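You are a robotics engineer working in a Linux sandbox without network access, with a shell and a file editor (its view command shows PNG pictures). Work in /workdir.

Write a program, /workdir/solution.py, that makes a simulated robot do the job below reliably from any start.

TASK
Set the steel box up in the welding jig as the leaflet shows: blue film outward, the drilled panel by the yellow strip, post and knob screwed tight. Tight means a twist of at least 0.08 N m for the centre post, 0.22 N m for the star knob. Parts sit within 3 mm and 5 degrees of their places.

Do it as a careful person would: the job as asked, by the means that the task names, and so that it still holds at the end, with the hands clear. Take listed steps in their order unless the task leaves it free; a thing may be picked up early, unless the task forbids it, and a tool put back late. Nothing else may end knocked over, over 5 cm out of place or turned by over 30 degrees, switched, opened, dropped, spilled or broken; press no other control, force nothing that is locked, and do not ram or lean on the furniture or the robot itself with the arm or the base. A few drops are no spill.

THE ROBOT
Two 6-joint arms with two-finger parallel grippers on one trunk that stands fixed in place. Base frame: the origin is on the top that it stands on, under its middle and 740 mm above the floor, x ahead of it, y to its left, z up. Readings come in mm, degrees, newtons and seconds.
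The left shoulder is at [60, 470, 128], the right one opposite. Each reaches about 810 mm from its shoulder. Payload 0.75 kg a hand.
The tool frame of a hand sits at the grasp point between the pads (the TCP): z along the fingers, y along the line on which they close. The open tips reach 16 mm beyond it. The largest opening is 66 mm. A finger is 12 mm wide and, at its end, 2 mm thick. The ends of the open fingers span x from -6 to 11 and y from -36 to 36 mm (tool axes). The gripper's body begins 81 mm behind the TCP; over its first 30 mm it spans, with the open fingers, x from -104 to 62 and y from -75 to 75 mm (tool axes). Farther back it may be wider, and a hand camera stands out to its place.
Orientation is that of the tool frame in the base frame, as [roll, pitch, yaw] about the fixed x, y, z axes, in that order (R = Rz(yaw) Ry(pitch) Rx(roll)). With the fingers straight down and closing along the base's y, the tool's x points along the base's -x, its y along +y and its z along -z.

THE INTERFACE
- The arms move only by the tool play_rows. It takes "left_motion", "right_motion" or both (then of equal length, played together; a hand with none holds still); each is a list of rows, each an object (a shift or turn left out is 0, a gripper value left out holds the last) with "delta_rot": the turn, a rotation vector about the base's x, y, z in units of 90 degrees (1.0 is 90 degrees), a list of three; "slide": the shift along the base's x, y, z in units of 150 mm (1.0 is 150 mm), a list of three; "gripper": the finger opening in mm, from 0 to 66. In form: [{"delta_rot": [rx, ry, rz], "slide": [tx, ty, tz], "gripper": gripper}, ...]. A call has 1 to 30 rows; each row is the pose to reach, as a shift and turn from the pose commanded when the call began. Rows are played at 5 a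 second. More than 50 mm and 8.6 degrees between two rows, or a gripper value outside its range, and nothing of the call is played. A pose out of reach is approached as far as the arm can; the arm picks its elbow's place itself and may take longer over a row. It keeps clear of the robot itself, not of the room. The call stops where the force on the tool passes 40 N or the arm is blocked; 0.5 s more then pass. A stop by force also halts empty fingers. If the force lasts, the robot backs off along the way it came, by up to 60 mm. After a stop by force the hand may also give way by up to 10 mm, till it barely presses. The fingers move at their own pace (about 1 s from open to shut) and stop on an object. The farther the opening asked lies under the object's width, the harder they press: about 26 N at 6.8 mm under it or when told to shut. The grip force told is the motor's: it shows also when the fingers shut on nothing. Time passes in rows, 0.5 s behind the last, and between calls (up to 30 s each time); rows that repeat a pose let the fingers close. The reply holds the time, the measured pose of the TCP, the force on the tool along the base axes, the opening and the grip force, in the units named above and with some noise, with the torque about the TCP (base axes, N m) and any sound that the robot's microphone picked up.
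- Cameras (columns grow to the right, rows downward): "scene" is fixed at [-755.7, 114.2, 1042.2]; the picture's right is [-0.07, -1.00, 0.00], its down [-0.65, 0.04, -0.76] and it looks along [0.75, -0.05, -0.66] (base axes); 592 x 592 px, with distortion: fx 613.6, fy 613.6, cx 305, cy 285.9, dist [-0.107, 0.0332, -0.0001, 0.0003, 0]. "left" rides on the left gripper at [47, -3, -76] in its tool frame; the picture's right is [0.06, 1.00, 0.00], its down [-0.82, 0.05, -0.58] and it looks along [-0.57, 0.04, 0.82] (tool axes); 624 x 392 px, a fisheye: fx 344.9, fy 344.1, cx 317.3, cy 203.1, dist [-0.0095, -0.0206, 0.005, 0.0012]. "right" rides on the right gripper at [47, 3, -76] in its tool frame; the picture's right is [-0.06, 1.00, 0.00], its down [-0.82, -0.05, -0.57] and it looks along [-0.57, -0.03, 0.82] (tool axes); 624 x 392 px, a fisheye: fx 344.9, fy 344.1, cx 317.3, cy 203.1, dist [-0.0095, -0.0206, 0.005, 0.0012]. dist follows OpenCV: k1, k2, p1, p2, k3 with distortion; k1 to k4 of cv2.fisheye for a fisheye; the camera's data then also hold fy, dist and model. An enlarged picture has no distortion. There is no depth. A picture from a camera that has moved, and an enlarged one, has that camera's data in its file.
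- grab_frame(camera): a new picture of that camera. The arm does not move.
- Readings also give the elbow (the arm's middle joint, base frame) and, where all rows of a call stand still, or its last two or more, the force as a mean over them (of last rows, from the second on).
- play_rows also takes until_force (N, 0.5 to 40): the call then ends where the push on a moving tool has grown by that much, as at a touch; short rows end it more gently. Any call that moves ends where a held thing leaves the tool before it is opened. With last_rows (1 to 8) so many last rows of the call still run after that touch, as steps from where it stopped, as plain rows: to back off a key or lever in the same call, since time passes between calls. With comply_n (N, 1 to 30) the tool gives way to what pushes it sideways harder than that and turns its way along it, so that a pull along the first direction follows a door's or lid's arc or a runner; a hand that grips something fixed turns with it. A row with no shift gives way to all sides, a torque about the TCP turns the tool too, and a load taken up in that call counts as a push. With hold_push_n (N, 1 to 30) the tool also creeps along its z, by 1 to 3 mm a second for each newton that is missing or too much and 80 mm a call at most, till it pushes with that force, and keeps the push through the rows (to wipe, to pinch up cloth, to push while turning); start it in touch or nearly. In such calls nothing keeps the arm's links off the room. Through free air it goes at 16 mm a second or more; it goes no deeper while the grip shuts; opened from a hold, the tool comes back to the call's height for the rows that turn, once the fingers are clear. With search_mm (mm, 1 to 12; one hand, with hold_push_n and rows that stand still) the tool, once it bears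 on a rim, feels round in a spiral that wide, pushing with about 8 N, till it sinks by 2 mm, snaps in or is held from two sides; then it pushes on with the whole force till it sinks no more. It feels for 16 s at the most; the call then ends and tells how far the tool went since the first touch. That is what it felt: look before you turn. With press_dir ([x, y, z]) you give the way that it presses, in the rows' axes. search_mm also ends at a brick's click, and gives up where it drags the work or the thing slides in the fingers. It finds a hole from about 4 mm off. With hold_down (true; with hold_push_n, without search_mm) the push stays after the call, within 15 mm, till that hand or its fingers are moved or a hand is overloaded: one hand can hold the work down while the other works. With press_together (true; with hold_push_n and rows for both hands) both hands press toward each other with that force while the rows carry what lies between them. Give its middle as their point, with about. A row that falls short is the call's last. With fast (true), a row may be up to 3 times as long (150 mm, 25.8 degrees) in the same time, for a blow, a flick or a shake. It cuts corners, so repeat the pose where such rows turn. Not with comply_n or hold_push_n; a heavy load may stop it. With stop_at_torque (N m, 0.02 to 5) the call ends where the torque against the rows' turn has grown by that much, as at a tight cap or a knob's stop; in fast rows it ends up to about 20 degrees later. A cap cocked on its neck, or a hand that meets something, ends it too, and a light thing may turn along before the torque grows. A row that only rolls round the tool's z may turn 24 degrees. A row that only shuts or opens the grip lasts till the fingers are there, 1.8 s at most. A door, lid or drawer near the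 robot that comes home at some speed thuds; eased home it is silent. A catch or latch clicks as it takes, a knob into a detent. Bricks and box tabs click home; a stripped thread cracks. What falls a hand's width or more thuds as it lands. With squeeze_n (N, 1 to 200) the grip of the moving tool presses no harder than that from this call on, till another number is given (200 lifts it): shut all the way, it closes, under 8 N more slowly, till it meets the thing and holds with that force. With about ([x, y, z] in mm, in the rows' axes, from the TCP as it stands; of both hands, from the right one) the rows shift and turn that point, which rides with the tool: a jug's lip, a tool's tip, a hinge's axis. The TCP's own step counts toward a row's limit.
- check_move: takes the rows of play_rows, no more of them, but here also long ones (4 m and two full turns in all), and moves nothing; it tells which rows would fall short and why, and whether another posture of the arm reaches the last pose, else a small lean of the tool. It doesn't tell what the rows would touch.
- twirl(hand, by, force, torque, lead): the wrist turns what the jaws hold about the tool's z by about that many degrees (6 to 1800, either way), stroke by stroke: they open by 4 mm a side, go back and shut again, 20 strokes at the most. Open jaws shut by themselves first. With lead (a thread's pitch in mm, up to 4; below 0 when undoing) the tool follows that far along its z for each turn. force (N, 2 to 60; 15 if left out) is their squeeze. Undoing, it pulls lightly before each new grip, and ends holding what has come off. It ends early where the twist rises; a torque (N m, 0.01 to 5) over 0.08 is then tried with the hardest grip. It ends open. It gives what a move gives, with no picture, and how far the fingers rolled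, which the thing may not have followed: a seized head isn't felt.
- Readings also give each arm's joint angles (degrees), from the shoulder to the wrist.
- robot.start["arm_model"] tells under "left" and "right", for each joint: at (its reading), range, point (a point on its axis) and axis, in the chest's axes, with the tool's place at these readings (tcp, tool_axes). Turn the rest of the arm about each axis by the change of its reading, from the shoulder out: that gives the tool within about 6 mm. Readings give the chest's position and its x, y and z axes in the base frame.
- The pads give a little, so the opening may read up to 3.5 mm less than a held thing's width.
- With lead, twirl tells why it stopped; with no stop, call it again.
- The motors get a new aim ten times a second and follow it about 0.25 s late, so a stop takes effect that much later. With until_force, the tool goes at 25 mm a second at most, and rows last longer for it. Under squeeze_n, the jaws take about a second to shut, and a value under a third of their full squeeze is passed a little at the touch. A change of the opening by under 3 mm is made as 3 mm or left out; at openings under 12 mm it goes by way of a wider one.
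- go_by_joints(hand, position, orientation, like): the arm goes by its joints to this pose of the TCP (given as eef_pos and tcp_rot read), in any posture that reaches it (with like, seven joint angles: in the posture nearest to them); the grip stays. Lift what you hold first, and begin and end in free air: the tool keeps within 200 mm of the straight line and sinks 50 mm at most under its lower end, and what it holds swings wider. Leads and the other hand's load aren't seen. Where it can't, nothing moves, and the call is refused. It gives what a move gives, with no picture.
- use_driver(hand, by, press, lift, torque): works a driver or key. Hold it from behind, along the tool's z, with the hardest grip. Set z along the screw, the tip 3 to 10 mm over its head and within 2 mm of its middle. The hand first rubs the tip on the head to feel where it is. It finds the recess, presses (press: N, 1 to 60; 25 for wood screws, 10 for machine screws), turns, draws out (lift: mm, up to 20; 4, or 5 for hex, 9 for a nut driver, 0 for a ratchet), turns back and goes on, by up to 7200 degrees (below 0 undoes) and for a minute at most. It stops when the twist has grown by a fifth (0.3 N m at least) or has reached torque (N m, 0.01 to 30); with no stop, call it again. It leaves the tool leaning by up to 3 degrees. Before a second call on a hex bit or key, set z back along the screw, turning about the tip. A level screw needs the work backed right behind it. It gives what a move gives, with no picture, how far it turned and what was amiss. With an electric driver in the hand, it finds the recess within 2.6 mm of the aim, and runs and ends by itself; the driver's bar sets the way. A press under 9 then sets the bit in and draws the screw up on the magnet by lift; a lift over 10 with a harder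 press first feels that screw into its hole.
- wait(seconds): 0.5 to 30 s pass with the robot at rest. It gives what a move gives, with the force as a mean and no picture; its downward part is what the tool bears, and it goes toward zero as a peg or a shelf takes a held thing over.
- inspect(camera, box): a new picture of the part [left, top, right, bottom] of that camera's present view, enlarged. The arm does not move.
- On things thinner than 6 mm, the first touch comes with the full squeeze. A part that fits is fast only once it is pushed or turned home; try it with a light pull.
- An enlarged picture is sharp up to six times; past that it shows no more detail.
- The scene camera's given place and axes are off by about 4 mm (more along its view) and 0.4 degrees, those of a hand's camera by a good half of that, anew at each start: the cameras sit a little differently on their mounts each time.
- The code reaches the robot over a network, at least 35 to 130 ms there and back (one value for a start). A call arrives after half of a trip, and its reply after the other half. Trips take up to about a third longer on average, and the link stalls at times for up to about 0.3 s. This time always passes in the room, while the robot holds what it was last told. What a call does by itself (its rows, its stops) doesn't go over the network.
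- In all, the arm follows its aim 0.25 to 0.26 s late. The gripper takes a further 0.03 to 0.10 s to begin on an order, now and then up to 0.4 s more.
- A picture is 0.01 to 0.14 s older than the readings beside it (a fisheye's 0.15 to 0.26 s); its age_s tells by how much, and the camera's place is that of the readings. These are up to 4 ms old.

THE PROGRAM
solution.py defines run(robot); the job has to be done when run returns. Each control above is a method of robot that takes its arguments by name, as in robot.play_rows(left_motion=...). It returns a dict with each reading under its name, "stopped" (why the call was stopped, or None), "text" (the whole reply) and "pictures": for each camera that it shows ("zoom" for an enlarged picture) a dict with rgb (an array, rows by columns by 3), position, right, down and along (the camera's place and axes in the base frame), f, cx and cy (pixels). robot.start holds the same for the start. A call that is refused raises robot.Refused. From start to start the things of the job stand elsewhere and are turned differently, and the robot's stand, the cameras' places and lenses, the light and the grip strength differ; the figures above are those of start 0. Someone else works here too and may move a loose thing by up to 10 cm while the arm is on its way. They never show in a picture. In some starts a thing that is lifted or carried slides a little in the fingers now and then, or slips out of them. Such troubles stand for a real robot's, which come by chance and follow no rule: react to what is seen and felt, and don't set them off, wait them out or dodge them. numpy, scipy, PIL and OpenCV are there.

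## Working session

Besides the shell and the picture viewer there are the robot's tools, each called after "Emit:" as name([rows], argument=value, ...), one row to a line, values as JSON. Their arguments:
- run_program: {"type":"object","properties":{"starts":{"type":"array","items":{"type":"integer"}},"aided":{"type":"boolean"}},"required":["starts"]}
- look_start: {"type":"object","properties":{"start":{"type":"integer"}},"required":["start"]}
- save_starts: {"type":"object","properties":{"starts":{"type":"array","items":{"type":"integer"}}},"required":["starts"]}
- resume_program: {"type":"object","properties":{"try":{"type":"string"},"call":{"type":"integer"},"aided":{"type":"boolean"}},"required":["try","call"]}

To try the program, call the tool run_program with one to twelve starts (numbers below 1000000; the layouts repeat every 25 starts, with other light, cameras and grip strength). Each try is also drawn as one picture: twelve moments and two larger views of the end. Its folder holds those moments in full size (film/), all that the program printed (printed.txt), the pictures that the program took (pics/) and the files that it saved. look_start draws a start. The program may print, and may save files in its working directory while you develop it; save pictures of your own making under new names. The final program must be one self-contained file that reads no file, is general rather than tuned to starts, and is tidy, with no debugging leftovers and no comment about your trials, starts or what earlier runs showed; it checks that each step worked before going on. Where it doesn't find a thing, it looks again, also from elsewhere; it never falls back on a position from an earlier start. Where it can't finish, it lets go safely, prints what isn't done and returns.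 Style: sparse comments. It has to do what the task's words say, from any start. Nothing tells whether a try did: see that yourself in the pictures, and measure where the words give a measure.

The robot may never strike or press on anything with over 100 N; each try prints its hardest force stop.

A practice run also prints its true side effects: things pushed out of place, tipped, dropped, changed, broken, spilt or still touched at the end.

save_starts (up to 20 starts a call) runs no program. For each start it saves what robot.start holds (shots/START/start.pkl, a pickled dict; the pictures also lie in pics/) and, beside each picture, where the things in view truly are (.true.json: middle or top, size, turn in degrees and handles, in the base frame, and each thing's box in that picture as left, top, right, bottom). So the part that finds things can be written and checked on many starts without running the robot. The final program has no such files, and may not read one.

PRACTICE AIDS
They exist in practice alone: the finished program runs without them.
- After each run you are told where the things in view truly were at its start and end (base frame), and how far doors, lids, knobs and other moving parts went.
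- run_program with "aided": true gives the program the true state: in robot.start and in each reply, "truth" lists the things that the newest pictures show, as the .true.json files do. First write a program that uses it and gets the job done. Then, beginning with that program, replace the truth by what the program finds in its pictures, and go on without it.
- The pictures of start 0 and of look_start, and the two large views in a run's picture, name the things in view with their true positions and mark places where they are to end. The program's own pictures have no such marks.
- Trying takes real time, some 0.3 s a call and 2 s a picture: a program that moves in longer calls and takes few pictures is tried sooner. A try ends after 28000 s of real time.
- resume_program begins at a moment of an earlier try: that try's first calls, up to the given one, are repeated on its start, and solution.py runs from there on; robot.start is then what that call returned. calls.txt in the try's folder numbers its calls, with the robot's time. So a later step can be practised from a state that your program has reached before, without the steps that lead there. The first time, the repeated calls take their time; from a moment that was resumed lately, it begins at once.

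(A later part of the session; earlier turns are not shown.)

Emit:
run_program(starts=[21,24,49,6], aided=true)

```text
start 21: the program ran to its end; ended at 1592 s after 957 calls; force stops 0; side effects: none; picture: runs/040_start21/film.png
truly, at the start (base frame, mm): slotted block middle [508.0, 228.0, 14.0], turned 4.0 degrees; drilled side panel middle [535.0, 498.0, 45.0], turned -42.0 degrees; slotted block middle [57.0, 231.0, 14.0], turned -115.0 degrees; short side panel middle [504.0, 464.0, 45.0], turned -42.0 degrees; slotted block middle [93.0, 135.0, 14.0], turned -132.0 degrees; long side panel middle [567.0, 532.0, 45.0], turned -42.0 degrees; slotted block middle [330.0, 49.0, 14.0], turned 167.0 degrees; short side panel middle [473.0, 430.0, 45.0], turned -42.0 degrees; purge ring middle [688.0, 353.0, 19.0], turned 105.0 degrees; top cover middle [183.0, -69.0, 15.0], turned 112.0 degrees; thrust washer middle [749.0, 549.0, 5.0], turned 77.0 degrees; centre post middle [736.0, 407.0, 70.0], turned -110.0 degrees; star knob middle [698.0, 207.0, 18.0], turned 12.0 degrees; panel rack middle [520.0, 481.0, 14.0], turned -132.0 degrees; leaflet middle [550.0, 28.0, 133.0], turned -135.0 degrees
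truly, at the end (base frame, mm): slotted block middle [359.0, 207.0, 30.0], turned 46.0 degrees; drilled side panel middle [279.0, 287.0, 56.0], turned -136.0 degrees; slotted block middle [271.0, 295.0, 30.0], turned -136.0 degrees; short side panel middle [369.0, 305.0, 56.0], turned 134.0 degrees; slotted block middle [377.0, 313.0, 30.0], turned 135.0 degrees; long side panel middle [350.0, 215.0, 56.0], turned 45.0 degrees; slotted block middle [253.0, 190.0, 30.0], turned -45.0 degrees; short side panel middle [261.0, 198.0, 56.0], turned -45.0 degrees; top cover middle [314.0, 250.0, 98.0], turned 45.0 degrees; thrust washer middle [314.0, 251.0, 118.0], turned -15.0 degrees; centre post middle [315.0, 251.0, 75.0], turned 117.0 degrees; star knob middle [315.0, 251.0, 135.0], turned -65.0 degrees; leaflet middle [550.0, 28.0, 133.0], turned -135.0 degrees; panel rack middle [520.0, 481.0, 14.0], turned -132.0 degrees
298 v27 TIGHT centre post 0.16
298 v27 TROUBLE the purge ring cannot be taken where it lies
343 v30 TROUBLE the purge ring cannot be taken where it lies
387 v33 TROUBLE the purge ring cannot be taken where it lies
431 v36 TROUBLE the purge ring cannot be taken where it lies
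474 v39 TROUBLE the purge ring cannot be taken where it lies
984 v112 TROUBLE the cover does not go home
1019 v117 TROUBLE the cover does not go home
1588 v142 TIGHT star knob 0.38
1588 v142 DONE
real 1449 s, sim 1592 s

start 24: the program ran to its end; ended at 1462 s after 922 calls; force stops 0; side effects: none; picture: runs/040_start24/film.png
truly, at the start (base frame, mm): slotted block middle [106.0, 293.0, 14.0], turned -144.0 degrees; drilled side panel middle [366.0, 445.0, 45.0], turned -32.0 degrees; slotted block middle [120.0, -22.0, 14.0], turned 103.0 degrees; short side panel middle [342.0, 406.0, 45.0], turned -32.0 degrees; slotted block middle [54.0, 69.0, 14.0], turned -46.0 degrees; long side panel middle [391.0, 484.0, 45.0], turned -32.0 degrees; slotted block middle [189.0, 16.0, 14.0], turned 137.0 degrees; short side panel middle [317.0, 367.0, 45.0], turned -32.0 degrees; purge ring middle [731.0, 378.0, 7.0], turned 64.0 degrees; top cover middle [82.0, -238.0, 15.0], turned 94.0 degrees; thrust washer middle [551.0, 352.0, 17.0], turned -126.0 degrees; centre post middle [608.0, 348.0, 70.0], turned -156.0 degrees; star knob middle [443.0, 214.0, 12.0], turned 141.0 degrees; panel rack middle [354.0, 426.0, 14.0], turned -122.0 degrees; peg board middle [540.0, 317.0, 12.0], turned -156.0 degrees
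truly, at the end (base frame, mm): slotted block middle [200.0, 225.0, 30.0], turned -134.0 degrees; drilled side panel middle [208.0, 217.0, 56.0], turned -134.0 degrees; slotted block middle [288.0, 136.0, 30.0], turned 45.0 degrees; short side panel middle [298.0, 234.0, 56.0], turned 135.0 degrees; slotted block middle [306.0, 242.0, 30.0], turned 135.0 degrees; long side panel middle [280.0, 145.0, 56.0], turned 45.0 degrees; slotted block middle [182.0, 118.0, 30.0], turned -45.0 degrees; short side panel middle [190.0, 127.0, 56.0], turned -45.0 degrees; top cover middle [244.0, 181.0, 98.0], turned 45.0 degrees; thrust washer middle [245.0, 181.0, 118.0], turned 73.0 degrees; star knob middle [244.0, 180.0, 135.0], turned -84.0 degrees; leaflet middle [497.0, -5.0, 133.0], turned -140.0 degrees; panel rack middle [354.0, 426.0, 14.0], turned -122.0 degrees; peg board middle [539.0, 318.0, 12.0], turned -155.0 degrees
254 v23 TIGHT centre post 0.21
274 v24 TROUBLE the arm was stopped on its way
366 v33 TROUBLE there is no way to the place of the slotted block
689 v89 TROUBLE the short panel does not go home
765 v100 TROUBLE the cover cannot be taken where it lies
818 v105 TROUBLE helper the hand's camera does not show the jig and the fingers well enough
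896 v110 TROUBLE the cover cannot be taken where it lies
1458 v139 TIGHT star knob 0.49
1458 v139 DONE
real 1029 s, sim 1462 s

start 49: the program ran to its end; ended at 1448 s after 905 calls; force stops 0; side effects: none; picture: runs/040_start49/film.png
truly, at the start (base frame, mm): slotted block middle [106.0, 293.0, 14.0], turned -144.0 degrees; drilled side panel middle [366.0, 445.0, 45.0], turned -32.0 degrees; slotted block middle [120.0, -22.0, 14.0], turned 103.0 degrees; short side panel middle [342.0, 406.0, 45.0], turned -32.0 degrees; slotted block middle [54.0, 69.0, 14.0], turned -46.0 degrees; long side panel middle [391.0, 484.0, 45.0], turned -32.0 degrees; slotted block middle [189.0, 16.0, 14.0], turned 137.0 degrees; short side panel middle [317.0, 367.0, 45.0], turned -32.0 degrees; purge ring middle [731.0, 378.0, 7.0], turned 64.0 degrees; top cover middle [82.0, -238.0, 15.0], turned 94.0 degrees; thrust washer middle [551.0, 352.0, 17.0], turned -126.0 degrees; centre post middle [608.0, 348.0, 70.0], turned -156.0 degrees; star knob middle [443.0, 214.0, 12.0], turned 141.0 degrees; panel rack middle [354.0, 426.0, 14.0], turned -122.0 degrees; peg board middle [540.0, 317.0, 12.0], turned -156.0 degrees; leaflet middle [497.0, -5.0, 133.0], turned -140.0 degrees
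truly, at the end (base frame, mm): slotted block middle [200.0, 225.0, 30.0], turned -135.0 degrees; drilled side panel middle [208.0, 217.0, 56.0], turned -135.0 degrees; slotted block middle [288.0, 136.0, 30.0], turned 46.0 degrees; short side panel middle [298.0, 234.0, 56.0], turned 135.0 degrees; slotted block middle [306.0, 242.0, 30.0], turned 135.0 degrees; long side panel middle [279.0, 144.0, 56.0], turned 46.0 degrees; slotted block middle [182.0, 118.0, 30.0], turned -45.0 degrees; short side panel middle [190.0, 127.0, 56.0], turned -45.0 degrees; purge ring middle [244.0, 181.0, 23.0], turned -72.0 degrees; top cover middle [243.0, 182.0, 98.0], turned 45.0 degrees; thrust washer middle [244.0, 181.0, 118.0], turned -22.0 degrees; centre post middle [244.0, 180.0, 75.0], turned 84.0 degrees; star knob middle [244.0, 180.0, 135.0], turned -120.0 degrees; leaflet middle [497.0, -5.0, 133.0], turned -140.0 degrees; panel rack middle [354.0, 426.0, 14.0], turned -122.0 degrees; peg board middle [539.0, 318.0, 12.0], turned -155.0 degrees
255 v23 TIGHT centre post 0.22
317 v29 TROUBLE there is no way to the place of the slotted block
720 v89 TROUBLE the cover cannot be taken where it lies
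769 v93 TROUBLE helper the hand's camera does not show the jig and the fingers well enough
856 v98 TROUBLE the cover cannot be taken where it lies
1444 v127 TIGHT star knob 0.37
1444 v127 DONE
real 1069 s, sim 1448 s

start 6: the program ran to its end; ended at 1107 s after 750 calls; force stops 0; side effects: none; picture: runs/040_start6/film.png
truly, at the start (base frame, mm): slotted block middle [0.0, 231.0, 14.0], turned -45.0 degrees; drilled side panel middle [422.0, 399.0, 45.0], turned -38.0 degrees; slotted block middle [318.0, 20.0, 14.0], turned 129.0 degrees; short side panel middle [394.0, 362.0, 45.0], turned -38.0 degrees; slotted block middle [66.0, 64.0, 14.0], turned -60.0 degrees; long side panel middle [451.0, 435.0, 45.0], turned -38.0 degrees; slotted block middle [134.0, -9.0, 14.0], turned -112.0 degrees; short side panel middle [366.0, 326.0, 45.0], turned -38.0 degrees; purge ring middle [733.0, 383.0, 7.0], turned -113.0 degrees; top cover middle [135.0, -196.0, 15.0], turned 78.0 degrees; thrust washer middle [490.0, 551.0, 5.0], turned -117.0 degrees; centre post middle [625.0, 359.0, 70.0], turned -148.0 degrees; star knob middle [453.0, 203.0, 12.0], turned 14.0 degrees; panel rack middle [408.0, 380.0, 14.0], turned -128.0 degrees; leaflet middle [521.0, -5.0, 133.0], turned -133.0 degrees; peg board middle [561.0, 320.0, 12.0], turned -148.0 degrees
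truly, at the end (base frame, mm): slotted block middle [182.0, 118.0, 30.0], turned -45.0 degrees; drilled side panel middle [208.0, 216.0, 56.0], turned -135.0 degrees; slotted block middle [288.0, 136.0, 30.0], turned 44.0 degrees; short side panel middle [298.0, 234.0, 56.0], turned 135.0 degrees; long side panel middle [280.0, 144.0, 56.0], turned 44.0 degrees; slotted block middle [200.0, 224.0, 30.0], turned -135.0 degrees; short side panel middle [190.0, 127.0, 56.0], turned -45.0 degrees; purge ring middle [245.0, 180.0, 23.0], turned 136.0 degrees; top cover middle [245.0, 181.0, 98.0], turned 44.0 degrees; thrust washer middle [245.0, 180.0, 118.0], turned -104.0 degrees; centre post middle [244.0, 180.0, 75.0], turned 91.0 degrees; star knob middle [244.0, 180.0, 135.0], turned -77.0 degrees; panel rack middle [408.0, 380.0, 14.0], turned -128.0 degrees; leaflet middle [521.0, -5.0, 133.0], turned -133.0 degrees; peg board middle [561.0, 319.0, 12.0], turned -148.0 degrees
240 v23 TIGHT centre post 0.23
263 v24 TROUBLE the purge ring was missed
330 v31 TROUBLE the arm was stopped
1104 v106 TIGHT star knob 0.41
1104 v106 DONE
real 676 s, sim 1107 s
```

```bash
cd /workdir; grep -n "" runs/040_start21/say.txt | sed -n '1,400p' | awk -F' ' '{print}' | grep -n -i -E "ring|TROUBLE|MOUNTED|plan|lost" | cut -c1-220 | head -60; echo; grep -n -A25 "cover cannot be taken" runs/040_start24/say.txt | cut -c1-220 | head -90
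```

```text
38:38:58 v17 found purge ring(698,358,6.4 t0 y-0)
42:42:58 v17 lost []
43:43:58 v17 plan centre post(740,410,68.4 t0 y-0) cost 3.2 width 16 opening 32 lean 37  [-6.1 59.7 39.7 4.2 44.1 -9.4]
88:88:169 v26 MOUNTED centre post
111:111:298 v27 TROUBLE the purge ring cannot be taken where it lies
116:116:343 v30 found purge ring(694,352,6.4 t0 y0)
117:117:343 v30 TROUBLE the purge ring cannot be taken where it lies
122:122:387 v33 found purge ring(695,352,6.4 t0 y0)
123:123:387 v33 TROUBLE the purge ring cannot be taken where it lies
128:128:431 v36 found purge ring(695,352,6.4 t0 y0)
129:129:431 v36 TROUBLE the purge ring cannot be taken where it lies
134:134:474 v39 found purge ring(694,352,6.4 t0 y0)
135:135:474 v39 TROUBLE the purge ring cannot be taken where it lies
140:140:518 v42 found purge ring(691,357,18.4 t0 y0)
141:141:518 v42 plan purge ring(691,357,18.4 t0 y0) cost 4.7 width 42 opening 58 lean 37  [-12.7 52.6 61.4 14.6 30.6 -24.3]
143:143:526 v43 review purge ring(691,357,18.4 t0 y0) 0.94 218 [-0.7 0.8 0.1 -0.0 0.2 0.0]
152:152:   HELD purge ring [312.0 252.0 160.0] y14 t1
154:154:538 v44 in hand purge ring 0.83 163 [0.0 -0.3 -0.2 0.0 0.3 -0.0]
155:155:   HELD purge ring [315.0 251.0 143.0] y14 t0
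157:157:542 v45 in hand purge ring 0.86 169 [-0.1 0.1 -0.2 -0.1 0.0 0.1]
160:160:   HELD purge ring [315.0 251.0 98.0] y14 t0
162:162:548 v46 in hand purge ring 0.90 157 [0.1 0.0 0.0 0.3 0.2 -0.3]
167:167:   TRUTH purge ring [315.0 250.0 23.0] y14 t0
169:169:558 v47 check purge ring 0.97 142 [0.1 -0.0 0.2 -0.1 -0.2 -0.0] loose 0.97 141 [0.6 -0.0 0.1 -0.2 -0.8 -0.0]
170:170:558 v47 MOUNTED purge ring
171:171:558 v47 plan slotted block(61,232,13.1 t0 y65) cost 6.0 width 18 opening 34 lean 30  [-68.8 -6.2 146.8 -51.6 28.1 -90.6]
174:174:558 v47 plan slotted block(61,232,13.1 t0 y65) cost 6.1 width 18 opening 34 lean 30  [-70.6 -6.4 146.0 -50.0 27.8 86.0]
201:201:590 v52 MOUNTED slotted block
202:202:590 v52 plan slotted block(98,134,13.3 t0 y48) cost 3.5 width 18 opening 34 lean 30  [-65.9 16.4 121.2 -46.6 39.7 -79.2]
229:229:633 v57 MOUNTED slotted block
230:230:633 v57 plan slotted block(334,52,12.6 t0 y-12) cost 3.2 width 56 opening 66 lean 7  [-55.3 44.5 70.1 -6.5 61.1 -131.1]
256:256:670 v62 MOUNTED slotted block
257:257:670 v62 plan slotted block(512,231,12.7 t0 y-175) cost 3.4 width 18 opening 34 lean 30  [-34.2 35.3 90.1 32.5 35.6 -63.8]
262:262:677 v63 plan slotted block(536,277,13.4 t0 y-179) cost 3.4 width 56 opening 66 lean 14  [-26.5 53.7 54.0 12.5 80.2 58.4]
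266:266:687 v64 plan slotted block(548,297,12.6 t0 y-180) cost 3.5 width 56 opening 66 lean 15  [-24.2 54.1 53.4 13.1 79.8 61.2]
294:294:734 v69 MOUNTED slotted block
295:295:734 v69 plan drilled panel(538,501,45.0 t0 y138) cost 1.1 width 2 opening 18 lean 0  [3.4 39.0 67.4 -1.0 74.2 44.9]
344:344:792 v80 MOUNTED drilled panel
345:345:792 v80 plan long panel(569,535,44.4 t0 y138) cost 1.2 width 2 opening 18 lean 0  [7.7 45.3 56.7 -1.1 78.6 -130.6]
380:380:853 v89 MOUNTED long panel
381:381:853 v89 plan short panel(476,432,44.8 t0 y138) cost 1.1 width 2 opening 18 lean 0  [-5.5 27.9 85.2 -1.0 67.6 36.1]

450:765 v100 TROUBLE the cover cannot be taken where it lies
451-765 v100 recover 66.00 False
452-793 v100 go 1
453-799 v101 go 2
454-809 v103 learn 0.79 1857
455-809 v103 go 1
456-814 v104 learn 0.81 1918
457-814 v104 go 1
458-818 v105 learn 0.77 1611
459-818 v105 TROUBLE helper the hand's camera does not show the jig and the fingers well enough
460-818 v105 recover 66.00 False
461-823 v105 go 1
462-828 v105 go 1
463-833 v106 go 1
464-836 v107 go 1
465-842 v108 found cover(76,-240,14.3 t0 y93)
466-842 v108 go 1
467-872 v109 review cover(76,-240,14.3 t0 y93) 0.90 438 [-1.1 1.0 -0.6 0.2 0.1 -0.1]
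468-872 v109 go 1
469-896 v110 review cover(75,-241,13.7 t0 y93) 0.77 369 [0.5 -0.6 -0.3 -0.2 0.1 0.1]
470:896 v110 TROUBLE the cover cannot be taken where it lies
471-896 v110 recover 66.00 False
472-924 v110 go 1
473-929 v111 go 1
474-934 v112 learn 0.79 1839
475-934 v112 go 1
476-938 v113 learn 0.81 1990
477-938 v113 go 1
478-943 v114 learn 0.77 1624
479-943 v114 go 1
480-947 v115 go 1
481-950 v116 go 1
482-954 v117 found cover(75,-235,10.3 t0 y93)
483-954 v117 plan cover(75,-235,10.3 t0 y93) cost 3.0 width 24 opening 40 lean 22  [67.7 10.0 126.5 24.0 52.8 44.4]
484-954 v117 go 1
485-977 v118 review cover(75,-235,10.3 t0 y93) 0.82 180 [-2.0 5.5 -0.8 -0.4 0.0 -0.2]
486-983 v118 creep 0.74 1.62 [-0.0 -0.1 -0.8 2.0 -0.4 -1.2]
487-984 v118 creep 0.99 0.53 [-1.1 0.8 -0.8 0.7 -0.1 0.2]
488-985 v118 at grip [0.6 0.0 0.0 0.5 0.3 -0.5]
489-987 v118 gripped 23.80 [0.5 -0.5 0.0 0.5 0.3 -0.5]
490-988 v118 lifted [0.1 0.4 0.3 -0.1 0.1 -0.6] 23.80
491-988 v118 go 2
492-   HELD top cover [156.0 -125.0 42.0] y60 t0
493-991 v119 in hand cover 0.91 183 [0.0 -0.6 -0.8 -0.8 0.3 0.1]
494-994 v119 creep -0.11 1.78 [-1.1 0.2 0.5 0.5 -0.2 0.2]
495-995 v119 creep 1.10 4.46 [-1.3 -0.9 -0.7 0.4 -0.2 0.2]
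```

```bash
cd /workdir; cat src/k_eyes.py
```

```text
def aimed(point, distance, R, given):
    """The tool's pose with these axes at which a point shows clear of the fingers."""
    sight = R @ rot(Y * -15) @ Z
    return pose(point - distance * sight - R @ given[:3, 3], R)


class Scout:
    """Moves the arm about and keeps the knowledge of the table up to date."""

    HIGH = 305.0
    TOUR = ((5, 400), (0, 600), (-22, 600), (-45, 470), (-72, 580), (-68, 380), (-95, 520), (-92, 270))

    def __init__(self, robot, side, world=None):
        self.robot = robot
        self.arm = Arm(robot, side)
        self.world = world or World(self.arm.shoulder)
        self.views = []
        self.held, self.G = None, None

    def balls(self, opening=None):
        balls = hand_points(max(self.arm.opening, opening or 0))
        if self.held:
            balls = np.vstack([balls, with_radius(apply(inv(self.G), self.held.skin), 0)])
        return balls

    def go(self, T, grip=None, beyond=()):
        """Go to a pose by a free way; False if there is none, or the robot would not go on beyond it."""
        arm = self.arm
        way = route(arm, self.world.obstacles(self.held), arm.q, arm.joints(T), self.balls(grip))
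        say('no way' if way is None else 'go %d' % len(way))  #dev
        if way is None or not arm.allows(way + [arm.joints(U) for U in beyond]):
            return False
        arm.sweep(way, grip)
        return True

    def screens(self, *skip):
        if self.held:
            self.held.T = self.arm.T @ inv(self.G)
        return self.world.screens(*skip)

    def stand_aside(self):
        """Take the hand up and turn the arm to point straight ahead, out of the other one's way."""
        arm = self.arm
        if abs(arm.q[0]) > 20:
            w = (arm.read[:3, 3] - arm.shoulder) * (1, 1, 0)
            q = backward(shifted(arm.read, unit(w) * min(0, 380 - norm(w)) + Z * (330 - arm.read[2, 3])), arm.shoulder)
            arm.sweep([q, q * (0, 1, 1, 1, 1, 0)])

    def park(self):
        if not self.go(pose(self.arm.shoulder * (1, 1, 0) + (330, 0, self.HIGH), downward(0))):
            self.stand_aside()

    def overhead(self, point, yaw, tilt=0.0, toward=0.0):
        """The pose above everything from which a point of the table shows; None where the arm cannot take it."""
        arm = self.arm
        R = downward(yaw, tilt, toward)
        T = aimed(point, 0, R, arm.lens.given)
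        sight = R @ rot(Y * -15) @ Z
        T = shifted(T, sight * (self.HIGH - T[2, 3]) / sight[2])
        if arm.slack(arm.model.joints(T, 0)) > 3 and self.world.obstacles().around(T, self.balls()) > 20:
            return T
        return None

    def view_from_above(self, point, turn=0):
        bearing = heading(point - self.arm.shoulder)
        for tilt in (0, 10, 20, 30, 40):
            for side in (0, -30, -60, 180) if tilt else (0,):
                T = self.overhead(point, bearing + turn + side % -180 * self.arm.mirror, tilt, bearing + side * self.arm.mirror)
                if T is not None and self.go(T, 66):
                    self.views = self.views[-19:] + [self.arm.look()]
                    return self.views[-1:]
        return []

    def tour(self, turn=0):
        views = []
        for bearing, distance in self.TOUR:
            views += self.view_from_above(self.arm.shoulder * (1, 1, 0) + rz(bearing * self.arm.mirror) @ X * distance, turn)
        return views

    def fit_stack(self, view, base, start, sigma, reaches):
        """Fit the jig or the rack, together with the parts in it."""
        return refine([view], self.world.group(base), start, sigma, reaches, self.screens(*self.world.stack(base)))

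    def get_bearings(self):
        """Find the jig, calibrate the hand by it, and take pictures of the whole table."""
        arm, jig = self.arm, self.world.jig
        arm.fix_aim()
        arm.sweep([arm.joints(raised(arm.T, self.HIGH, arm.shoulder))], 66)
        self.scene = View(self.robot.grab_frame(camera="scene")["pictures"]["scene"])
        seen = find_jig(self.scene, jig.shape).T
        jig.T = levelled(seen, FEET)
        self.calibrate()
        for view in self.tour():
            self.learn(view, 24)
        for view in self.views:
            view.tool = arm.model.tool(view.q, 0)
            view.T = view.tool @ arm.model.camera(view.given)
        self.scene_fix = jig.T @ inv(seen)
        self.scene.T = self.scene_fix @ self.scene.T

    def calibrate(self):
        """Learn from sights of the jig and of the fingertips how the hand and its camera truly stand."""
        arm, jig = self.arm, self.world.jig
        arm.fix_aim()
        arm.look()
        arm.model.origin = jig.T
        out = heading(jig.centre - arm.shoulder)
        for yaw, tilt, toward in ((0, 0, 0), (80, 0, 0), (160, 15, 0), (90, 20, 90), (0, 20, -60),
                                  (-80, 15, 0), (-160, 0, 0), (-90, 20, -90), (0, 20, 0)):
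            tilts = [rz(toward) @ X * tilt + X * more for more in (0, 10, 20, 30, 40, 50)]
            poses = (self.overhead(jig.T[:3, 3], out + yaw, norm(t), out + heading(t)) for t in tilts)
            if not any(T is not None and self.go(T, 66) for T in poses):
                continue
            if not arm.model.mount.any():
                arm.grip(35)
                close = arm.look(apply(arm.T, Z * TIPS), 40)
                tips = find_fingertips(close, arm.opening)
                arm.model.mount -= deviation(tips.T, close.tool)[:3] * (tips.share > 0.8)
                arm.grip(66)
            self.views.append(arm.look())
            self.learn(self.views[-1], 70 if len(arm.model.sights) < 3 else 24)
        if not arm.model.ready:
            raise Trouble("the hand's camera does not show the jig and the fingers well enough")

    def learn(self, view, reach):
        """Fit the jig to a picture in which it may lie so many pixels off, and correct the arm's model by it."""
        w, jig, tries = self.world, self.world.jig, []
        for yaw in np.arange(-(reach // 20), reach // 20 + 1) * 2.0:
            T = turned(jig.T, rz(yaw))
            score, start, end = best_shift(view, w.group(jig), T, reach, self.screens(*w.stack(jig)), 2.7)
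            tries.append((score, swing(view, T, start, end)))
        fit = best(self.fit_stack(view, jig, T, LOOSE, (6, 6, 4, 3, 2)) for _, T in sorted(tries, key=lambda t: -t[0])[:2])
        say('learn', round(fit.share, 2), fit.count)  #dev
        if fit.share > 0.66 and fit.count > 150:
            self.arm.model.learn(view.q, 0, view, fit)
            w.rebase(self.arm.model.jig())

    def take_stock(self, views):
        """Find in these pictures whatever has no known place."""
        w = self.world
        if w.leaflet.T is None:
            w.leaflet.T = levelled(find_leaflet(views, w.leaflet.shape, w.jig.centre).T)
        if w.rack.T is None:
            w.rack.T = find_rack(views, w)
        panels = [p for p in w.panels if p.T is None]
        if panels and w.rack.T is not None:
            if any(p.last is not None for p in panels):
                self.follow_rack(clearest(views, w.rack, w.rack.T, [], 3))
            sort_panels(views, panels, w)
        for group in ([w.board], w.blocks, [w.post], [w.ring], [w.cover], [w.washer], [w.knob]):
            if group == [w.post] and w.post.T is None and w.board.T is not None:
                w.post.T = find_on_peg(views, w.post, w)
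            if group == [w.post] and w.post.T is None and w.post.last is not None:
                w.post.T = find_on_jig(views, w.post, w)
            lost = [t for t in group if t.T is None]
            if lost:
                for thing, T in zip(lost, find_things(views, lost[0], w, len(lost))):
                    thing.T = T
                    say('found', thing)  #dev
        w.ground += [t.centre[:2] for t in w.known()]

    def views_round(self, point):
        return [view for turn in (0, 80, -80) for view in self.view_from_above(point * (1, 1, 0), turn)]

    def seek(self, part):
        """Look for a part round its last place, then everywhere."""
        if part.last is not None:
            self.take_stock(self.views_round(part.last[:3, 3]))
        for turn in (0, 70):
            if part.T is None:
                self.take_stock(self.tour(turn) + self.view_from_above(self.world.jig.centre, turn))
                part.not_at = []
        if part.T is None:
            raise Trouble("the %s is not to be found" % part.name)

    def look_closely(self, part, turn):
        """Review a part from as near as the arm and its neighbours allow."""
        arm, bearing = self.arm, heading(part.centre - self.arm.shoulder)
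        for side, distance, tilt, yaw in itertools.product((0, -45, 45), (160, 220), (0, 15, 30, 45), (turn, 0)):
            T = aimed(part.centre, distance, downward(bearing + side + yaw, tilt, bearing + side), arm.lens.given)
            hidden = screened(apply(part.T, part.skin), apply(T, arm.lens.given[:3, 3]), self.screens(part), -1).mean()
            if ((hidden < 0.3 or part.base) and arm.slack(arm.model.joints(T, 0)) > 2
                    and self.world.obstacles().around(T, self.balls(66)) > 20 and self.go(T, 66)):
                self.review(arm.look(), part)
                return

    def follow_rack(self, views, reach=110, yaws=range(-30, 31, 3)):
        """Find the rack again near its last place; False if it does not show there."""
        w = self.world
        others = self.screens(*w.stack(w.rack))
        fit = best(self.fit_stack(view, w.rack, T, (5, 5, 1, 0.2, 0.2, 3), (8, 6, 4, 3, 2)) for view in views
                   for T in [w.rack.T] + [T for _, T in search(view, w.group(w.rack), w.rack.T, reach, yaws, others)[:2]])
        say('rack', round(fit.share, 2), fit.count, deviation(fit.T, w.rack.T))  #dev
        if fit.share > 0.55:
            w.move(w.rack, fit.T)
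        return fit.share > 0.55

    def review(self, view, part):
        """Bring a part and its neighbours up to date from a close picture; False if the part is not there."""
        w = self.world
        if part.base is w.rack and not self.follow_rack([view], 10, (0,)):
            self.follow_rack(self.views_round(w.rack.centre))
            return False
        gone = []
        for thing in [part] + w.known(part, w.trunk, w.jig, w.rack):
            others = self.screens(thing)
            visible = shown(view, thing, thing.T, others)[1]
            if thing is not part and (thing.base or norm(thing.centre - part.centre) > thing.radius + 150 or visible < 0.3):
                continue
            if thing in w.panels:
                fit = refine([view], thing.shape, thing.T, (1.5, 0.7, 0.1, 1, 0.05, 0.7), (6, 4, 3, 2), others)
            else:
                levels = w.levels(thing.centre, thing)
                if thing in w.parts and abs(thing.askew(thing.T)) > 3:
                    fit = polish_propped(view, thing, thing.T, others, levels)
                else:
                    shift = to_ground(view, thing, thing.T, levels)
                    fit = polish(view, thing, shifted(thing.T, shift * (abs(shift[2]) < 4)), others)
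                    fit = grounded(view, thing, fit, levels)
                if thing is part and (fit.share < 0.85 or part in (w.ring, w.washer, w.knob)):
                    fresh = fit_anew(view, part, levels, others)
                    fit = fresh if fresh.score > fit.score + 0.08 * fit.count else fit
            say('review', thing, round(fit.share, 2), fit.count, deviation(fit.T, thing.T))  #dev
            if fit.share > (0.55 if thing in (w.post, w.knob) else 0.62) and (thing is part or gap(fit.T, thing.T)[0] < 20):
                thing.T = fit.T if thing in w.parts else levelled(fit.T, fit.T[2, 3])
            elif thing is part or thing is not w.leaflet and fit.share < 0.25 and visible > 0.45:
                gone.append(thing)
        for thing in gone:
            thing.not_at.append(thing.centre)
            w.lose(thing)
        if gone and part not in w.panels:
            self.take_stock([view])
        return part not in gone

    def anchor(self, view, base):
        """Refit the jig or the rack to a picture, which takes up what the arm's model misses in this posture."""
        start = self.arm.model.jig() if base is self.world.jig else base.T
        fit = self.fit_stack(view, base, start, (0.7, 0.7, 0.7, 0.1, 0.1, 0.2), (5, 4, 3, 2))
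        say('anchor', round(fit.share, 2), fit.count, deviation(fit.T, start))  #dev
        if fit.share > 0.6 and fit.count > 80 and gap(fit.T, start)[0] < 3.5:
            self.world.move(base, fit.T)

    def from_afar(self):
        """An enlarged picture of the jig from the fixed camera, if it shows enough of it."""
        jig = self.world.jig
        c = self.scene.project(jig.centre + Z * 45)
        half = 150 * self.scene.f[0] / norm(jig.centre - self.scene.T[:3, 3])
        c = np.clip(c, half, vec(self.scene.w, self.scene.h) - half - 1)
        box = [int(v) for v in (*(c - half), *(c + half))]
        view = View(self.robot.inspect(camera="scene", box=box)["pictures"]["zoom"])
        view.T = self.scene_fix @ view.T
        view.screens = [(make_hand(self.arm.opening), self.arm.T)]
        fit = self.fit_stack(view, jig, jig.T, (3, 3, 3, 0.2, 0.2, 0.2), (8, 6, 4, 3, 2))
        view.T = jig.T @ inv(fit.T) @ view.T
        keep(view, 'afar')  #dev
        say('afar', round(fit.share, 2), fit.count, deviation(fit.T, jig.T))  #dev
        return [view] if fit.share > 0.5 else []

    def fit_in_hand(self, views):
        """Measure how the part sits in the fingers; False if it does not show there."""
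        part, tool = self.held, self.arm.T
        others = self.screens(part)

        def fitted(reaches, sliding, turning, x=0, z=0, turn=0, roll=0):
            T = tool @ pose((x, 0, z + 8), rot(Y * turn + X * roll)) @ pose(Z * -8) @ inv(self.G)
            return refine(views, part.shape, T, (sliding, 0.6, sliding, 1.5, turning, 1.5), reaches, others, tool)

        def worth(fit):
            """The farther the part would have slid and turned, the better it has to match."""
            off = deviation(fit.T @ self.G, tool)
            return fit.score - fit.count * (0.012 * norm(off[:3]) + 0.02 * abs(off[4]))

        near, far = (5, 4, 3, 2), (16, 11, 7, 4, 3, 2)
        rolls = (0, -0.8, 0.8, -1.6, 1.6) if part is self.world.post else (0,)
        fit = best(fitted(near, *((0.2, 0.25) if len(views) == 1 else (3, 4)), roll=roll) for roll in rolls)
        # A panel shows the hand's camera little more than its edge, too little to tell a slide by.
        edge_on = part in self.world.panels and len(views) == 1
        for tries in (itertools.product((near, far), (3,), (0.25, 4)),
                      itertools.product((far,), (3,), (4,), (0, -4, 4), (0, 5), (0, -7, 7, -18, 18))):
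            if fit.share < 0.88 and not edge_on:
                slid = max((fitted(*t) for t in tries), key=worth)
                fit = slid if worth(slid) > worth(fit) + 0.1 * slid.count and slid.count > 0.9 * fit.count else fit
        say('in hand', part.name, round(fit.share, 2), fit.count, deviation(fit.T @ self.G, tool))  #dev
        shows = fit.share > (0.4 if part is self.world.post else 0.55)
        if shows:
            self.G = inv(fit.T) @ tool
        return shows
```

```bash
cd /workdir; sed -n '28,43p;108,143p' runs/040_start21/say.txt | cut -c1-200; cat src/h_find.py
```

```text
58 v17 learn 0.97 314
58 v17 learn 0.00 0
58 v17 learn 0.94 522
58 v17 learn 0.00 0
58 v17 learn 0.97 360
58 v17 found peg board(714,340,4.7 t0 y70)
58 v17 found slotted block(97,136,12.9 t0 y48)
58 v17 found slotted block(334,52,12.6 t0 y-12)
58 v17 found slotted block(512,231,12.7 t0 y-175)
58 v17 found slotted block(61,232,13.1 t0 y65)
58 v17 found purge ring(698,358,6.4 t0 y-0)
58 v17 found cover(188,-67,14.6 t0 y112)
58 v17 found washer(751,552,4.4 t0 y-0)
58 v17 found star knob(704,201,17.6 t90 y-163)
58 v17 lost []
58 v17 plan centre post(740,410,68.4 t0 y-0) cost 3.2 width 16 opening 32 lean 37  [-6.1 59.7 39.7 4.2 44.1 -9.4]
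298 v27 anchor 0.95 378 [-0.4 0.1 -0.0 -0.0 0.0 0.1]
298 v27 check centre post 0.74 277 [-0.0 -0.4 0.2 -0.1 -0.1 0.0] loose 0.73 277 [-0.1 -0.5 0.7 -0.0 -0.1 0.0]
298 v27 TIGHT centre post 0.16
298 v27 TROUBLE the purge ring cannot be taken where it lies
298 v27 recover 29.80 False
331 v27 go 1
334 v28 go 1
337 v29 go 1
343 v30 found purge ring(694,352,6.4 t0 y0)
343 v30 TROUBLE the purge ring cannot be taken where it lies
343 v30 recover 65.90 False
374 v30 go 1
377 v31 go 1
381 v32 go 1
387 v33 found purge ring(695,352,6.4 t0 y0)
387 v33 TROUBLE the purge ring cannot be taken where it lies
387 v33 recover 65.90 False
418 v33 go 1
421 v34 go 1
425 v35 go 1
431 v36 found purge ring(695,352,6.4 t0 y0)
431 v36 TROUBLE the purge ring cannot be taken where it lies
431 v36 recover 65.90 False
462 v36 go 1
465 v37 go 1
469 v38 go 1
474 v39 found purge ring(694,352,6.4 t0 y0)
474 v39 TROUBLE the purge ring cannot be taken where it lies
474 v39 recover 65.90 False
506 v39 go 1
509 v40 go 1
513 v41 go 1
518 v42 found purge ring(691,357,18.4 t0 y0)
518 v42 plan purge ring(691,357,18.4 t0 y0) cost 4.7 width 42 opening 58 lean 37  [-12.7 52.6 61.4 14.6 30.6 -24.3]
518 v42 go 1
526 v43 review purge ring(691,357,18.4 t0 y0) 0.94 218 [-0.7 0.8 0.1 -0.0 0.2 0.0]


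COLOURS = {
    "yellow": lambda l, r, b: (l > 0.35) & (r < 0.03) & (b < -0.42),
    "red": lambda l, r, b: r > 0.5,
    "ochre": lambda l, r, b: (l > -0.5) & (l < 0.6) & (r > 0.01) & (r < 0.3) & (b < -0.32),
    "tan": lambda l, r, b: (l > 0.15) & (r > -0.04) & (r < 0.15) & (b < -0.08) & (b > -0.32),
    "blue": lambda l, r, b: (r < -0.25) & (b > 0.26),
    "white": lambda l, r, b: (l > 0.42) & (r < -0.07) & (b > 0.03),
    "black": lambda l, r, b: (l < 0.2) & (r < -0.06) & (r > -0.25) & (b > 0.05),
    "grey": lambda l, r, b: (r < -0.07) & (r > -0.22) & (b > 0.07),
}
LOOSE = (10, 10, 10, 3, 3, 3)


def blobs(view, colour, level, least, others=()):
    """Patches of a colour that cover at least so many mm2, as their points on a level; largest first."""
    eye = view.T[:3, 3]
    mask = COLOURS[colour](*view.tint) & view.free
    P = view.on_plane(np.argwhere(mask)[:, ::-1], level)
    mask[mask] = (np.abs(P).max(1) < 900) & ~screened(P, eye, others, 3)
    _, labels, stats, _ = cv2.connectedComponentsWithStats(mask.astype(np.uint8))
    found = []
    for k in np.flatnonzero(stats[1:, 4] >= 12) + 1:
        P = view.on_plane(np.argwhere(labels == k)[:, ::-1], level)
        area = float((np.linalg.norm(eye - P, axis=1) ** 3).sum() / (eye[2] - level) / view.f[0] ** 2)
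        if area > least:
            found.append((area, P))
    return sorted(found, key=lambda f: -f[0])


def long_axis(P):
    return np.linalg.eigh(np.cov(P[:, :2].T))[1][:, 1]


def find_jig(view, jig):
    """The jig in a picture from afar, by its yellow strip."""
    tries = []
    for _, P in blobs(view, "yellow", FEET + PLATE, 300)[:3]:
        for flip in (0, 180):
            R = rz(heading(long_axis(P)) + flip)
            for along in (-60, 0, 60):
                T = pose(P.mean(0) + R @ vec(along, 96, -PLATE), R)
                tries += search(view, jig, T, 35, (-4, -2, 0, 2, 4))[:1]
    tries.sort(key=lambda t: -t[0])
    return best(refine([view], jig, T, (20, 20, 6, 0.4, 0.4, 5), (4, 3, 2)) for _, T in tries[:4])


def find_fingertips(view, opening):
    """How far the fingertips lie from where the camera's given place puts them."""
    tips = make_fingertips(opening)
    view.free[:] = True
    fits = []
    for depth in (-6, -2, 2, 6):
        T = view.tool @ pose(Z * depth)
        _, start, end = best_shift(view, tips, T, view.f[0] / 10, blur=2.7)
        T = pose(swing(view, T, start, end)[:3, 3], T[:3, :3])
        fits.append(refine([view], tips, T, (5, 5, 5, 0.01, 0.01, 0.01), (6, 4, 3, 2)))
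    return best(fits)


def find_leaflet(views, leaflet, centre):
    """The leaflet's stand, as a white slope above the table that faces the work."""
    x, s = (a.ravel() for a in np.meshgrid(np.linspace(-200, 200, 9), (0.04, 0.3, 0.6, 0.95)))
    face = np.stack([x, 150 * s - 97, 260 * s + 2], 1)
    beside = np.vstack([face[:9] * (1, 1, 0) - Y * 15, face[[0, 8, 9, 17]] * (1.15, 1, 1)])
    maps = []
    for view in views:
        l, r, b = view.tint
        white = np.where(view.free, ((l > 0.3) & (r < -0.05) & (b > 0.02)) - 0.5, 0).astype(np.float32)
        white[[0, -1]] = white[:, [0, -1]] = 0
        maps.append(cv2.GaussianBlur(white, (0, 0), 2))

    def scores(tries):
        c, s = np.cos(np.radians(tries[:, 2:])), np.sin(np.radians(tries[:, 2:]))
        x, y, z = np.vstack([face, beside]).T
        P = np.stack([tries[:, :1] + c * x - s * y, tries[:, 1:2] + s * x + c * y, 0 * c + z], -1)
        white = sum(sample(m, view.project(P)) for m, view in zip(maps, views))
        return white[:, :len(face)].mean(1) - white[:, len(face):].mean(1) + 0.5 * white[:, :9].mean(1)

    tries = np.array([(*(centre + rz(a) @ X * r)[:2], a - 90 + turn) for r in range(220, 520, 20)
                      for a in range(-180, 180, 4) for turn in range(-30, 31, 10)])
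    for size in (12, 6, 3):
        top = tries[np.argsort(-scores(tries))[:6]]
        steps = np.stack(np.meshgrid(*[np.arange(-2, 3)] * 3), -1).reshape(-1, 3) * (size, size, size / 4)
        tries = (top[:, None] + steps).reshape(-1, 3)
    x, y, yaw = tries[scores(tries).argmax()]
    return refine(views, leaflet, pose((x, y, 0), rz(yaw)), (10, 10, 1, 0.2, 0.2, 3), (6, 4, 3))


def shown(view, thing, T, others):
    """The pixels of a thing's skin that nothing else hides, and their share of the whole."""
    P = apply(T, thing.skin)
    uv = view.project(P)
    keep = view.inside(uv, 2) & ((P - view.T[:3, 3]) @ view.T[:3, 2] > 5)
    uv = uv[keep].round().astype(int)
    uv = uv[view.free[uv[:, 1], uv[:, 0]] & ~screened(P[keep], view.T[:3, 3], others, -1)]
    return uv, len(uv) / len(P)


def coloured(view, thing, T, others):
    """How much of a thing's place in the picture has its colour."""
    centre = apply(T, thing.middle)
    uv, _ = shown(view, thing, pose(centre, 0.85 * np.eye(3)) @ pose(-centre) @ T, others)
    return float(COLOURS[thing.colour](*view.tint[:, uv[:, 1], uv[:, 0]]).mean()) if len(uv) else 0.0


def polish(view, thing, T, others, sigma=None):
    """Fit a thing that lies about as supposed."""
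    scale = view.f[0] / norm(T[:3, 3] - view.T[:3, 3])
    reaches = (12, 8, 5, 3, 2) if scale > 2.5 else (6, 4, 3, 2) if scale > 1.2 else (3, 3, 2)
    sigma = sigma or (8, 8, 1.5 if thing.radius > 30 or scale > 1.9 else 0.12, 0.3, 0.3, 9)
    return refine([view], thing.shape, T, sigma, reaches, others, pose(apply(T, thing.middle)))


def to_ground(view, thing, T, levels):
    """The shift along the line of sight that puts a thing on the nearest level."""
    ray, low = apply(T, thing.middle) - view.T[:3, 3], thing.lowest(T)
    return ray * min((level - low for level in levels), key=abs) / min(ray[2], -1)


def grounded(view, thing, fit, levels):
    """One picture tells the distance of a small thing badly; what it lies on tells it better."""
    shift = to_ground(view, thing, fit.T, levels)
    if thing.radius < 30:
        fit.score -= fit.count * min(0.5, (shift[2] / 20) ** 2)
        fit.T = shifted(fit.T, 0.75 * shift * (abs(shift[2]) < 10))
    return fit


def polish_propped(view, thing, T, others, levels):
    """Fit a thing that may be tilted."""
    fit = resting = polish(view, thing, T, others, (8, 8, 5, 9, 9, 9))
    for _ in range(2):
        T = shifted(resting.T, to_ground(view, thing, resting.T, levels))
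        resting = polish(view, thing, T, others, (8, 8, 0.2, 4, 4, 4))
    fit = resting if resting.score > fit.score - 0.12 * fit.count else fit
    # A slight tilt of a small thing is more often a trick of the picture, the more so where its side is dark.
    if thing.radius < 30 and abs(thing.askew(fit.T)) < (24 if thing.colour == "black" else 12):
        righting = rot(unit(np.cross(fit.T[:3, 2], Z)) * thing.askew(fit.T))
        fit = polish(view, thing, turned(fit.T, righting, apply(fit.T, thing.middle)), others)
    return grounded(view, thing, fit, levels)


def fit_at(view, thing, spot, reach, levels, others):
    """The best fit of a thing that lies in any of its ways near the line of sight to a spot."""
    eye = view.T[:3, 3]
    fits = []
    for R, period in thing.rests:
        tries = []
        for level in levels:
            height = apply(thing.lying(R, spot, level), thing.middle)[2]
            centre = eye + (spot - eye) * (height - eye[2]) / (spot[2] - eye[2])
            yaws = np.arange(0, period, min(12, 280 / thing.radius))
            tries += search(view, thing.shape, thing.lying(R, centre, level), reach, yaws, others, centre)[:2]
        fits += [grounded(view, thing, polish(view, thing, T, others), levels) for _, T in tries]
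        if best(fits).share > 0.88 and len(fits) <= 2 * len(levels) and thing.radius > 30:
            break
    large = thing.radius * view.f[0] / norm(spot - eye) > 25

    def try_propped(starts):
        fit = best(fits)
        for T in starts:
            propped = polish_propped(view, thing, T, others, levels)
            if propped.score > fit.score + 0.15 * fit.count and (thing.radius > 30 or propped.share > fit.share + 0.06):
                fits.append(propped)

    if isinstance(thing, Part) and 0.3 < best(fits).share < (0.88 if large else 0.6):
        tilts = [0 * Z] + [rz(a) @ X * 330 / thing.radius for a in range(0, 360, 60)]
        try_propped([shifted(turned(start.T, rot(tilt), apply(start.T, thing.middle)), unit(eye - spot) * 4)
                     for start in sorted(fits, key=lambda f: -f.score)[:2] for tilt in tilts])
    if isinstance(thing, Part) and large and thing.radius < 70 and 0.3 < best(fits).share < 0.8:
        try_propped(tumbled(view, thing, apply(best(fits).T, thing.middle), max(levels), others))
    return best(fits)


def fit_anew(view, thing, levels, others):
    """The best fit of a thing where it is supposed to be, or at a patch of its colour beside that place."""
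    spots = [P.mean(0) for _, P in blobs(view, thing.colour, thing.centre[2], 0.3 * thing.radius ** 2, others)]
    beside = [spot for spot in spots if 5 < norm(spot - thing.centre) < 2 * thing.radius][:1]
    return best([fit_at(view, thing, thing.centre, 8, levels, others)]
                + [fit_at(view, thing, spot, 0.3 * thing.radius, levels, others) for spot in beside])


def tumbled(view, thing, spot, level, others):
    """The likeliest poses of a part that may have fallen any way up."""
    eye, tries = view.T[:3, 3], []
    for tilt in range(0, 181, 20):
        for spin in np.arange(0, thing.period, 20 / max(0.01, math.sin(math.radians(tilt)))):
            R = rot(X * tilt) @ rz(spin)
            height = apply(thing.lying(R, spot, level), thing.middle)[2]
            centre = eye + (spot - eye) * (height - eye[2]) / (spot[2] - eye[2])
            tries += search(view, thing.shape, thing.lying(R, centre, level), 12, range(0, 360, 15), others, centre)[:1]
    return [T for _, T in sorted(tries, key=lambda t: -t[0])[:12]]


def find_things(views, thing, world, count=1):
    """Poses of things of one kind, from patches of their colour that nothing known explains."""
    others = world.screens(thing)
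    masks = world.screens(thing, world.board)
    size = np.prod(np.sort(np.ptp(thing.skin, axis=0))[1:])
    patches = []
    tops = [0.0] + [top for _, top in world.tops(thing)] * (thing.last is not None)
    for view, top in itertools.product(views, tops):
        for area, P in blobs(view, thing.colour, top + thing.middle[2], 0.15 * size, masks):
            spot = P.mean(0)
            T = thing.lying(thing.rests[0][0], spot, top)
            if area < 3.5 * size and spot[0] > -170 and norm(spot[:2] - world.shoulder[:2]) < 880 and top in [0] + world.levels(spot, thing):
                whole = shown(view, thing, T, others)[1] * min(1.0, area / size + 0.4)
                patches.append((whole ** 3 / norm(spot - view.T[:3, 3]), view, spot))
    found, tried = [], []
    twins = [t.centre for t in world.known(thing) if t.name == thing.name]
    for _, view, spot in sorted(patches, key=lambda p: -p[0])[:12 * count]:
        taken = [apply(f.T, thing.middle) for f in found if f.share > 0.8]
        if sum(norm(spot - s) < 25 for s in tried) < 2 and all(norm((spot - s)[:2]) > thing.radius for s in taken):
            tried.append(spot)
            fit = fit_at(view, thing, spot, 0.3 * thing.radius, world.levels(spot, thing), others)
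            fit.share *= min(1.0, 0.4 + shown(view, thing, fit.T, others)[1])
            new = all(norm(apply(fit.T, thing.middle) - centre) > 0.5 * thing.radius for centre in twins)
            doubts = (abs(thing.askew(fit.T)) > 8) + sum(norm(spot - place) < thing.radius for place in thing.not_at)
            if new and fit.share > 0.55 + 0.1 * min(2, doubts) and fit.count > 40 and coloured(view, thing, fit.T, others) > 0.4:
                found.append(fit)
            if sum(f.share > 0.8 for f in found) == count:
                break
    poses = []
    for fit in sorted(found, key=lambda f: -f.share):
        if all(norm(apply(fit.T, thing.middle) - apply(T, thing.middle)) > thing.radius for T in poses):
            poses.append(fit.T)
    return poses[:count]


def clearest(views, thing, T, others, count):
    """The pictures that show a thing best."""
    ranks = [shown(v, thing, T, others)[1] ** 3 / norm(apply(T, thing.middle) - v.T[:3, 3]) for v in views]
    return [views[k] for k in np.argsort(ranks)[::-1][:count] if ranks[k] > 1e-4]


def find_on_peg(views, post, world):
    others, options = world.screens(post), []
    for side in (-75, 75):
        T = pose(apply(world.board.T, (side, 0, 12)))
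        fits = [polish(view, post, U, others) for view in clearest(views, post, T, others, 3)
                for _, U in search(view, post.shape, T, 6, others=others)]
        options += [(np.mean([f.share for f in fits]), best(fits))] if fits else []
    fit = max(options, key=lambda o: o[0], default=(0, best([])))[1]
    return fit.T if fit.share > 0.55 else None


def find_on_jig(views, post, world):
    """The post standing or lying on the plate, from which its colour does not set it off."""
    others, jig, tries = world.screens(post), world.jig, []
    for view in clearest(views, jig, jig.T, [], 1):
        for (R, period), x, y in itertools.product(post.rests, range(-100, 101, 40), range(-80, 81, 40)):
            T = post.lying(R, apply(jig.T, (x, y, 0)), FEET + PLATE)
            tries += search(view, post.shape, T, 22, range(0, period, 5), others, apply(T, post.middle))[:1]
        tries = [(score, T) for score, T in tries if coloured(view, post, T, others) > 0.7]
    fit = best(refine(clearest(views, post, T, others, 3), post.shape, T, (5, 5, 0.3, 0.3, 0.3, 5), (5, 4, 3, 2), others,
                      pose(apply(T, post.middle))) for _, T in sorted(tries, key=lambda t: -t[0])[:12])
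    return fit.T if fit.share > 0.54 and fit.count > 150 else None


def levelled(T, height=0.0):
    return pose((*T[:2, 3], height), rz(heading(T[:3, 0])))


def find_rack(views, world):
    """The rack, by the blue panels that stand in it."""
    others = world.screens(world.rack, *world.panels)
    row = make_rack()
    for x in RACK_SLOTS:
        row.boxes.append((vec(x - 1, -50, 10), vec(x + 1, 50, 80)))
        for side in (1, -1):
            for z, face in ((80, Z), (72.5, X * side)):
                row.line((x + side, -42, z), (x + side, 42, z), face)
    patches, fits = [], []
    for view in views:
        found = [P for area, P in blobs(view, "blue", 50, 500, others)
                 if area < 40000 and norm(P.mean(0) - world.shoulder) < 700]
        groups = [np.vstack([Q for Q in found if norm(Q.mean(0) - P.mean(0)) < 170]) for P in found]
        patches += [(view, max(groups, key=len))] if groups else []
    for view, P in sorted(patches, key=lambda p: -len(p[1]))[:3]:
        for _, T in search(view, row, pose(P.mean(0) * (1, 1, 0)), 50, range(0, 180, 4), others)[:2]:
            fits += [refine([view], row, T @ pose(X * step), (8, 8, 0.1, 0.02, 0.02, 4), (4, 3, 2), others)
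                     for step in (-46, 0, 46)]
    return levelled(best(fits).T) if best(fits).share > 0.5 else None


def sort_panels(views, panels, world):
    """Which panel stands in which slot of the rack, and which way its film faces."""
    slots = [world.rack.T @ slot for slot in world.free_slots()]
    scores = np.zeros((len(slots), len(panels), 2))
    for i, slot in enumerate(slots):
        others = world.screens(*panels) + [(world.short[0].shape, T) for T in slots if T is not slot]
        for view in clearest(views, world.plain, slot, others, 5):
            for j, k in np.ndindex(len(panels), 2):
                T = slot @ pose(R=rz(180 * k))
                fit = refine([view], panels[j].shape, T, (2, 2, 1, 0.3, 0.3, 0.5), (3, 2), others)
                facing = unit(view.T[:3, 3] - T[:3, 3]) @ T[:3, 1]
                scores[i, j, k] += max(fit.score, -100) + 600 * facing * (coloured(view, panels[j], T, others) - 0.2)
    for i, j in zip(*linear_sum_assignment(-scores.max(2))):
        if scores[i, j].max() > 100:
            panels[j].T, panels[j].base = slots[i] @ pose(R=rz(180 * scores[i, j].argmax())), world.rack
```

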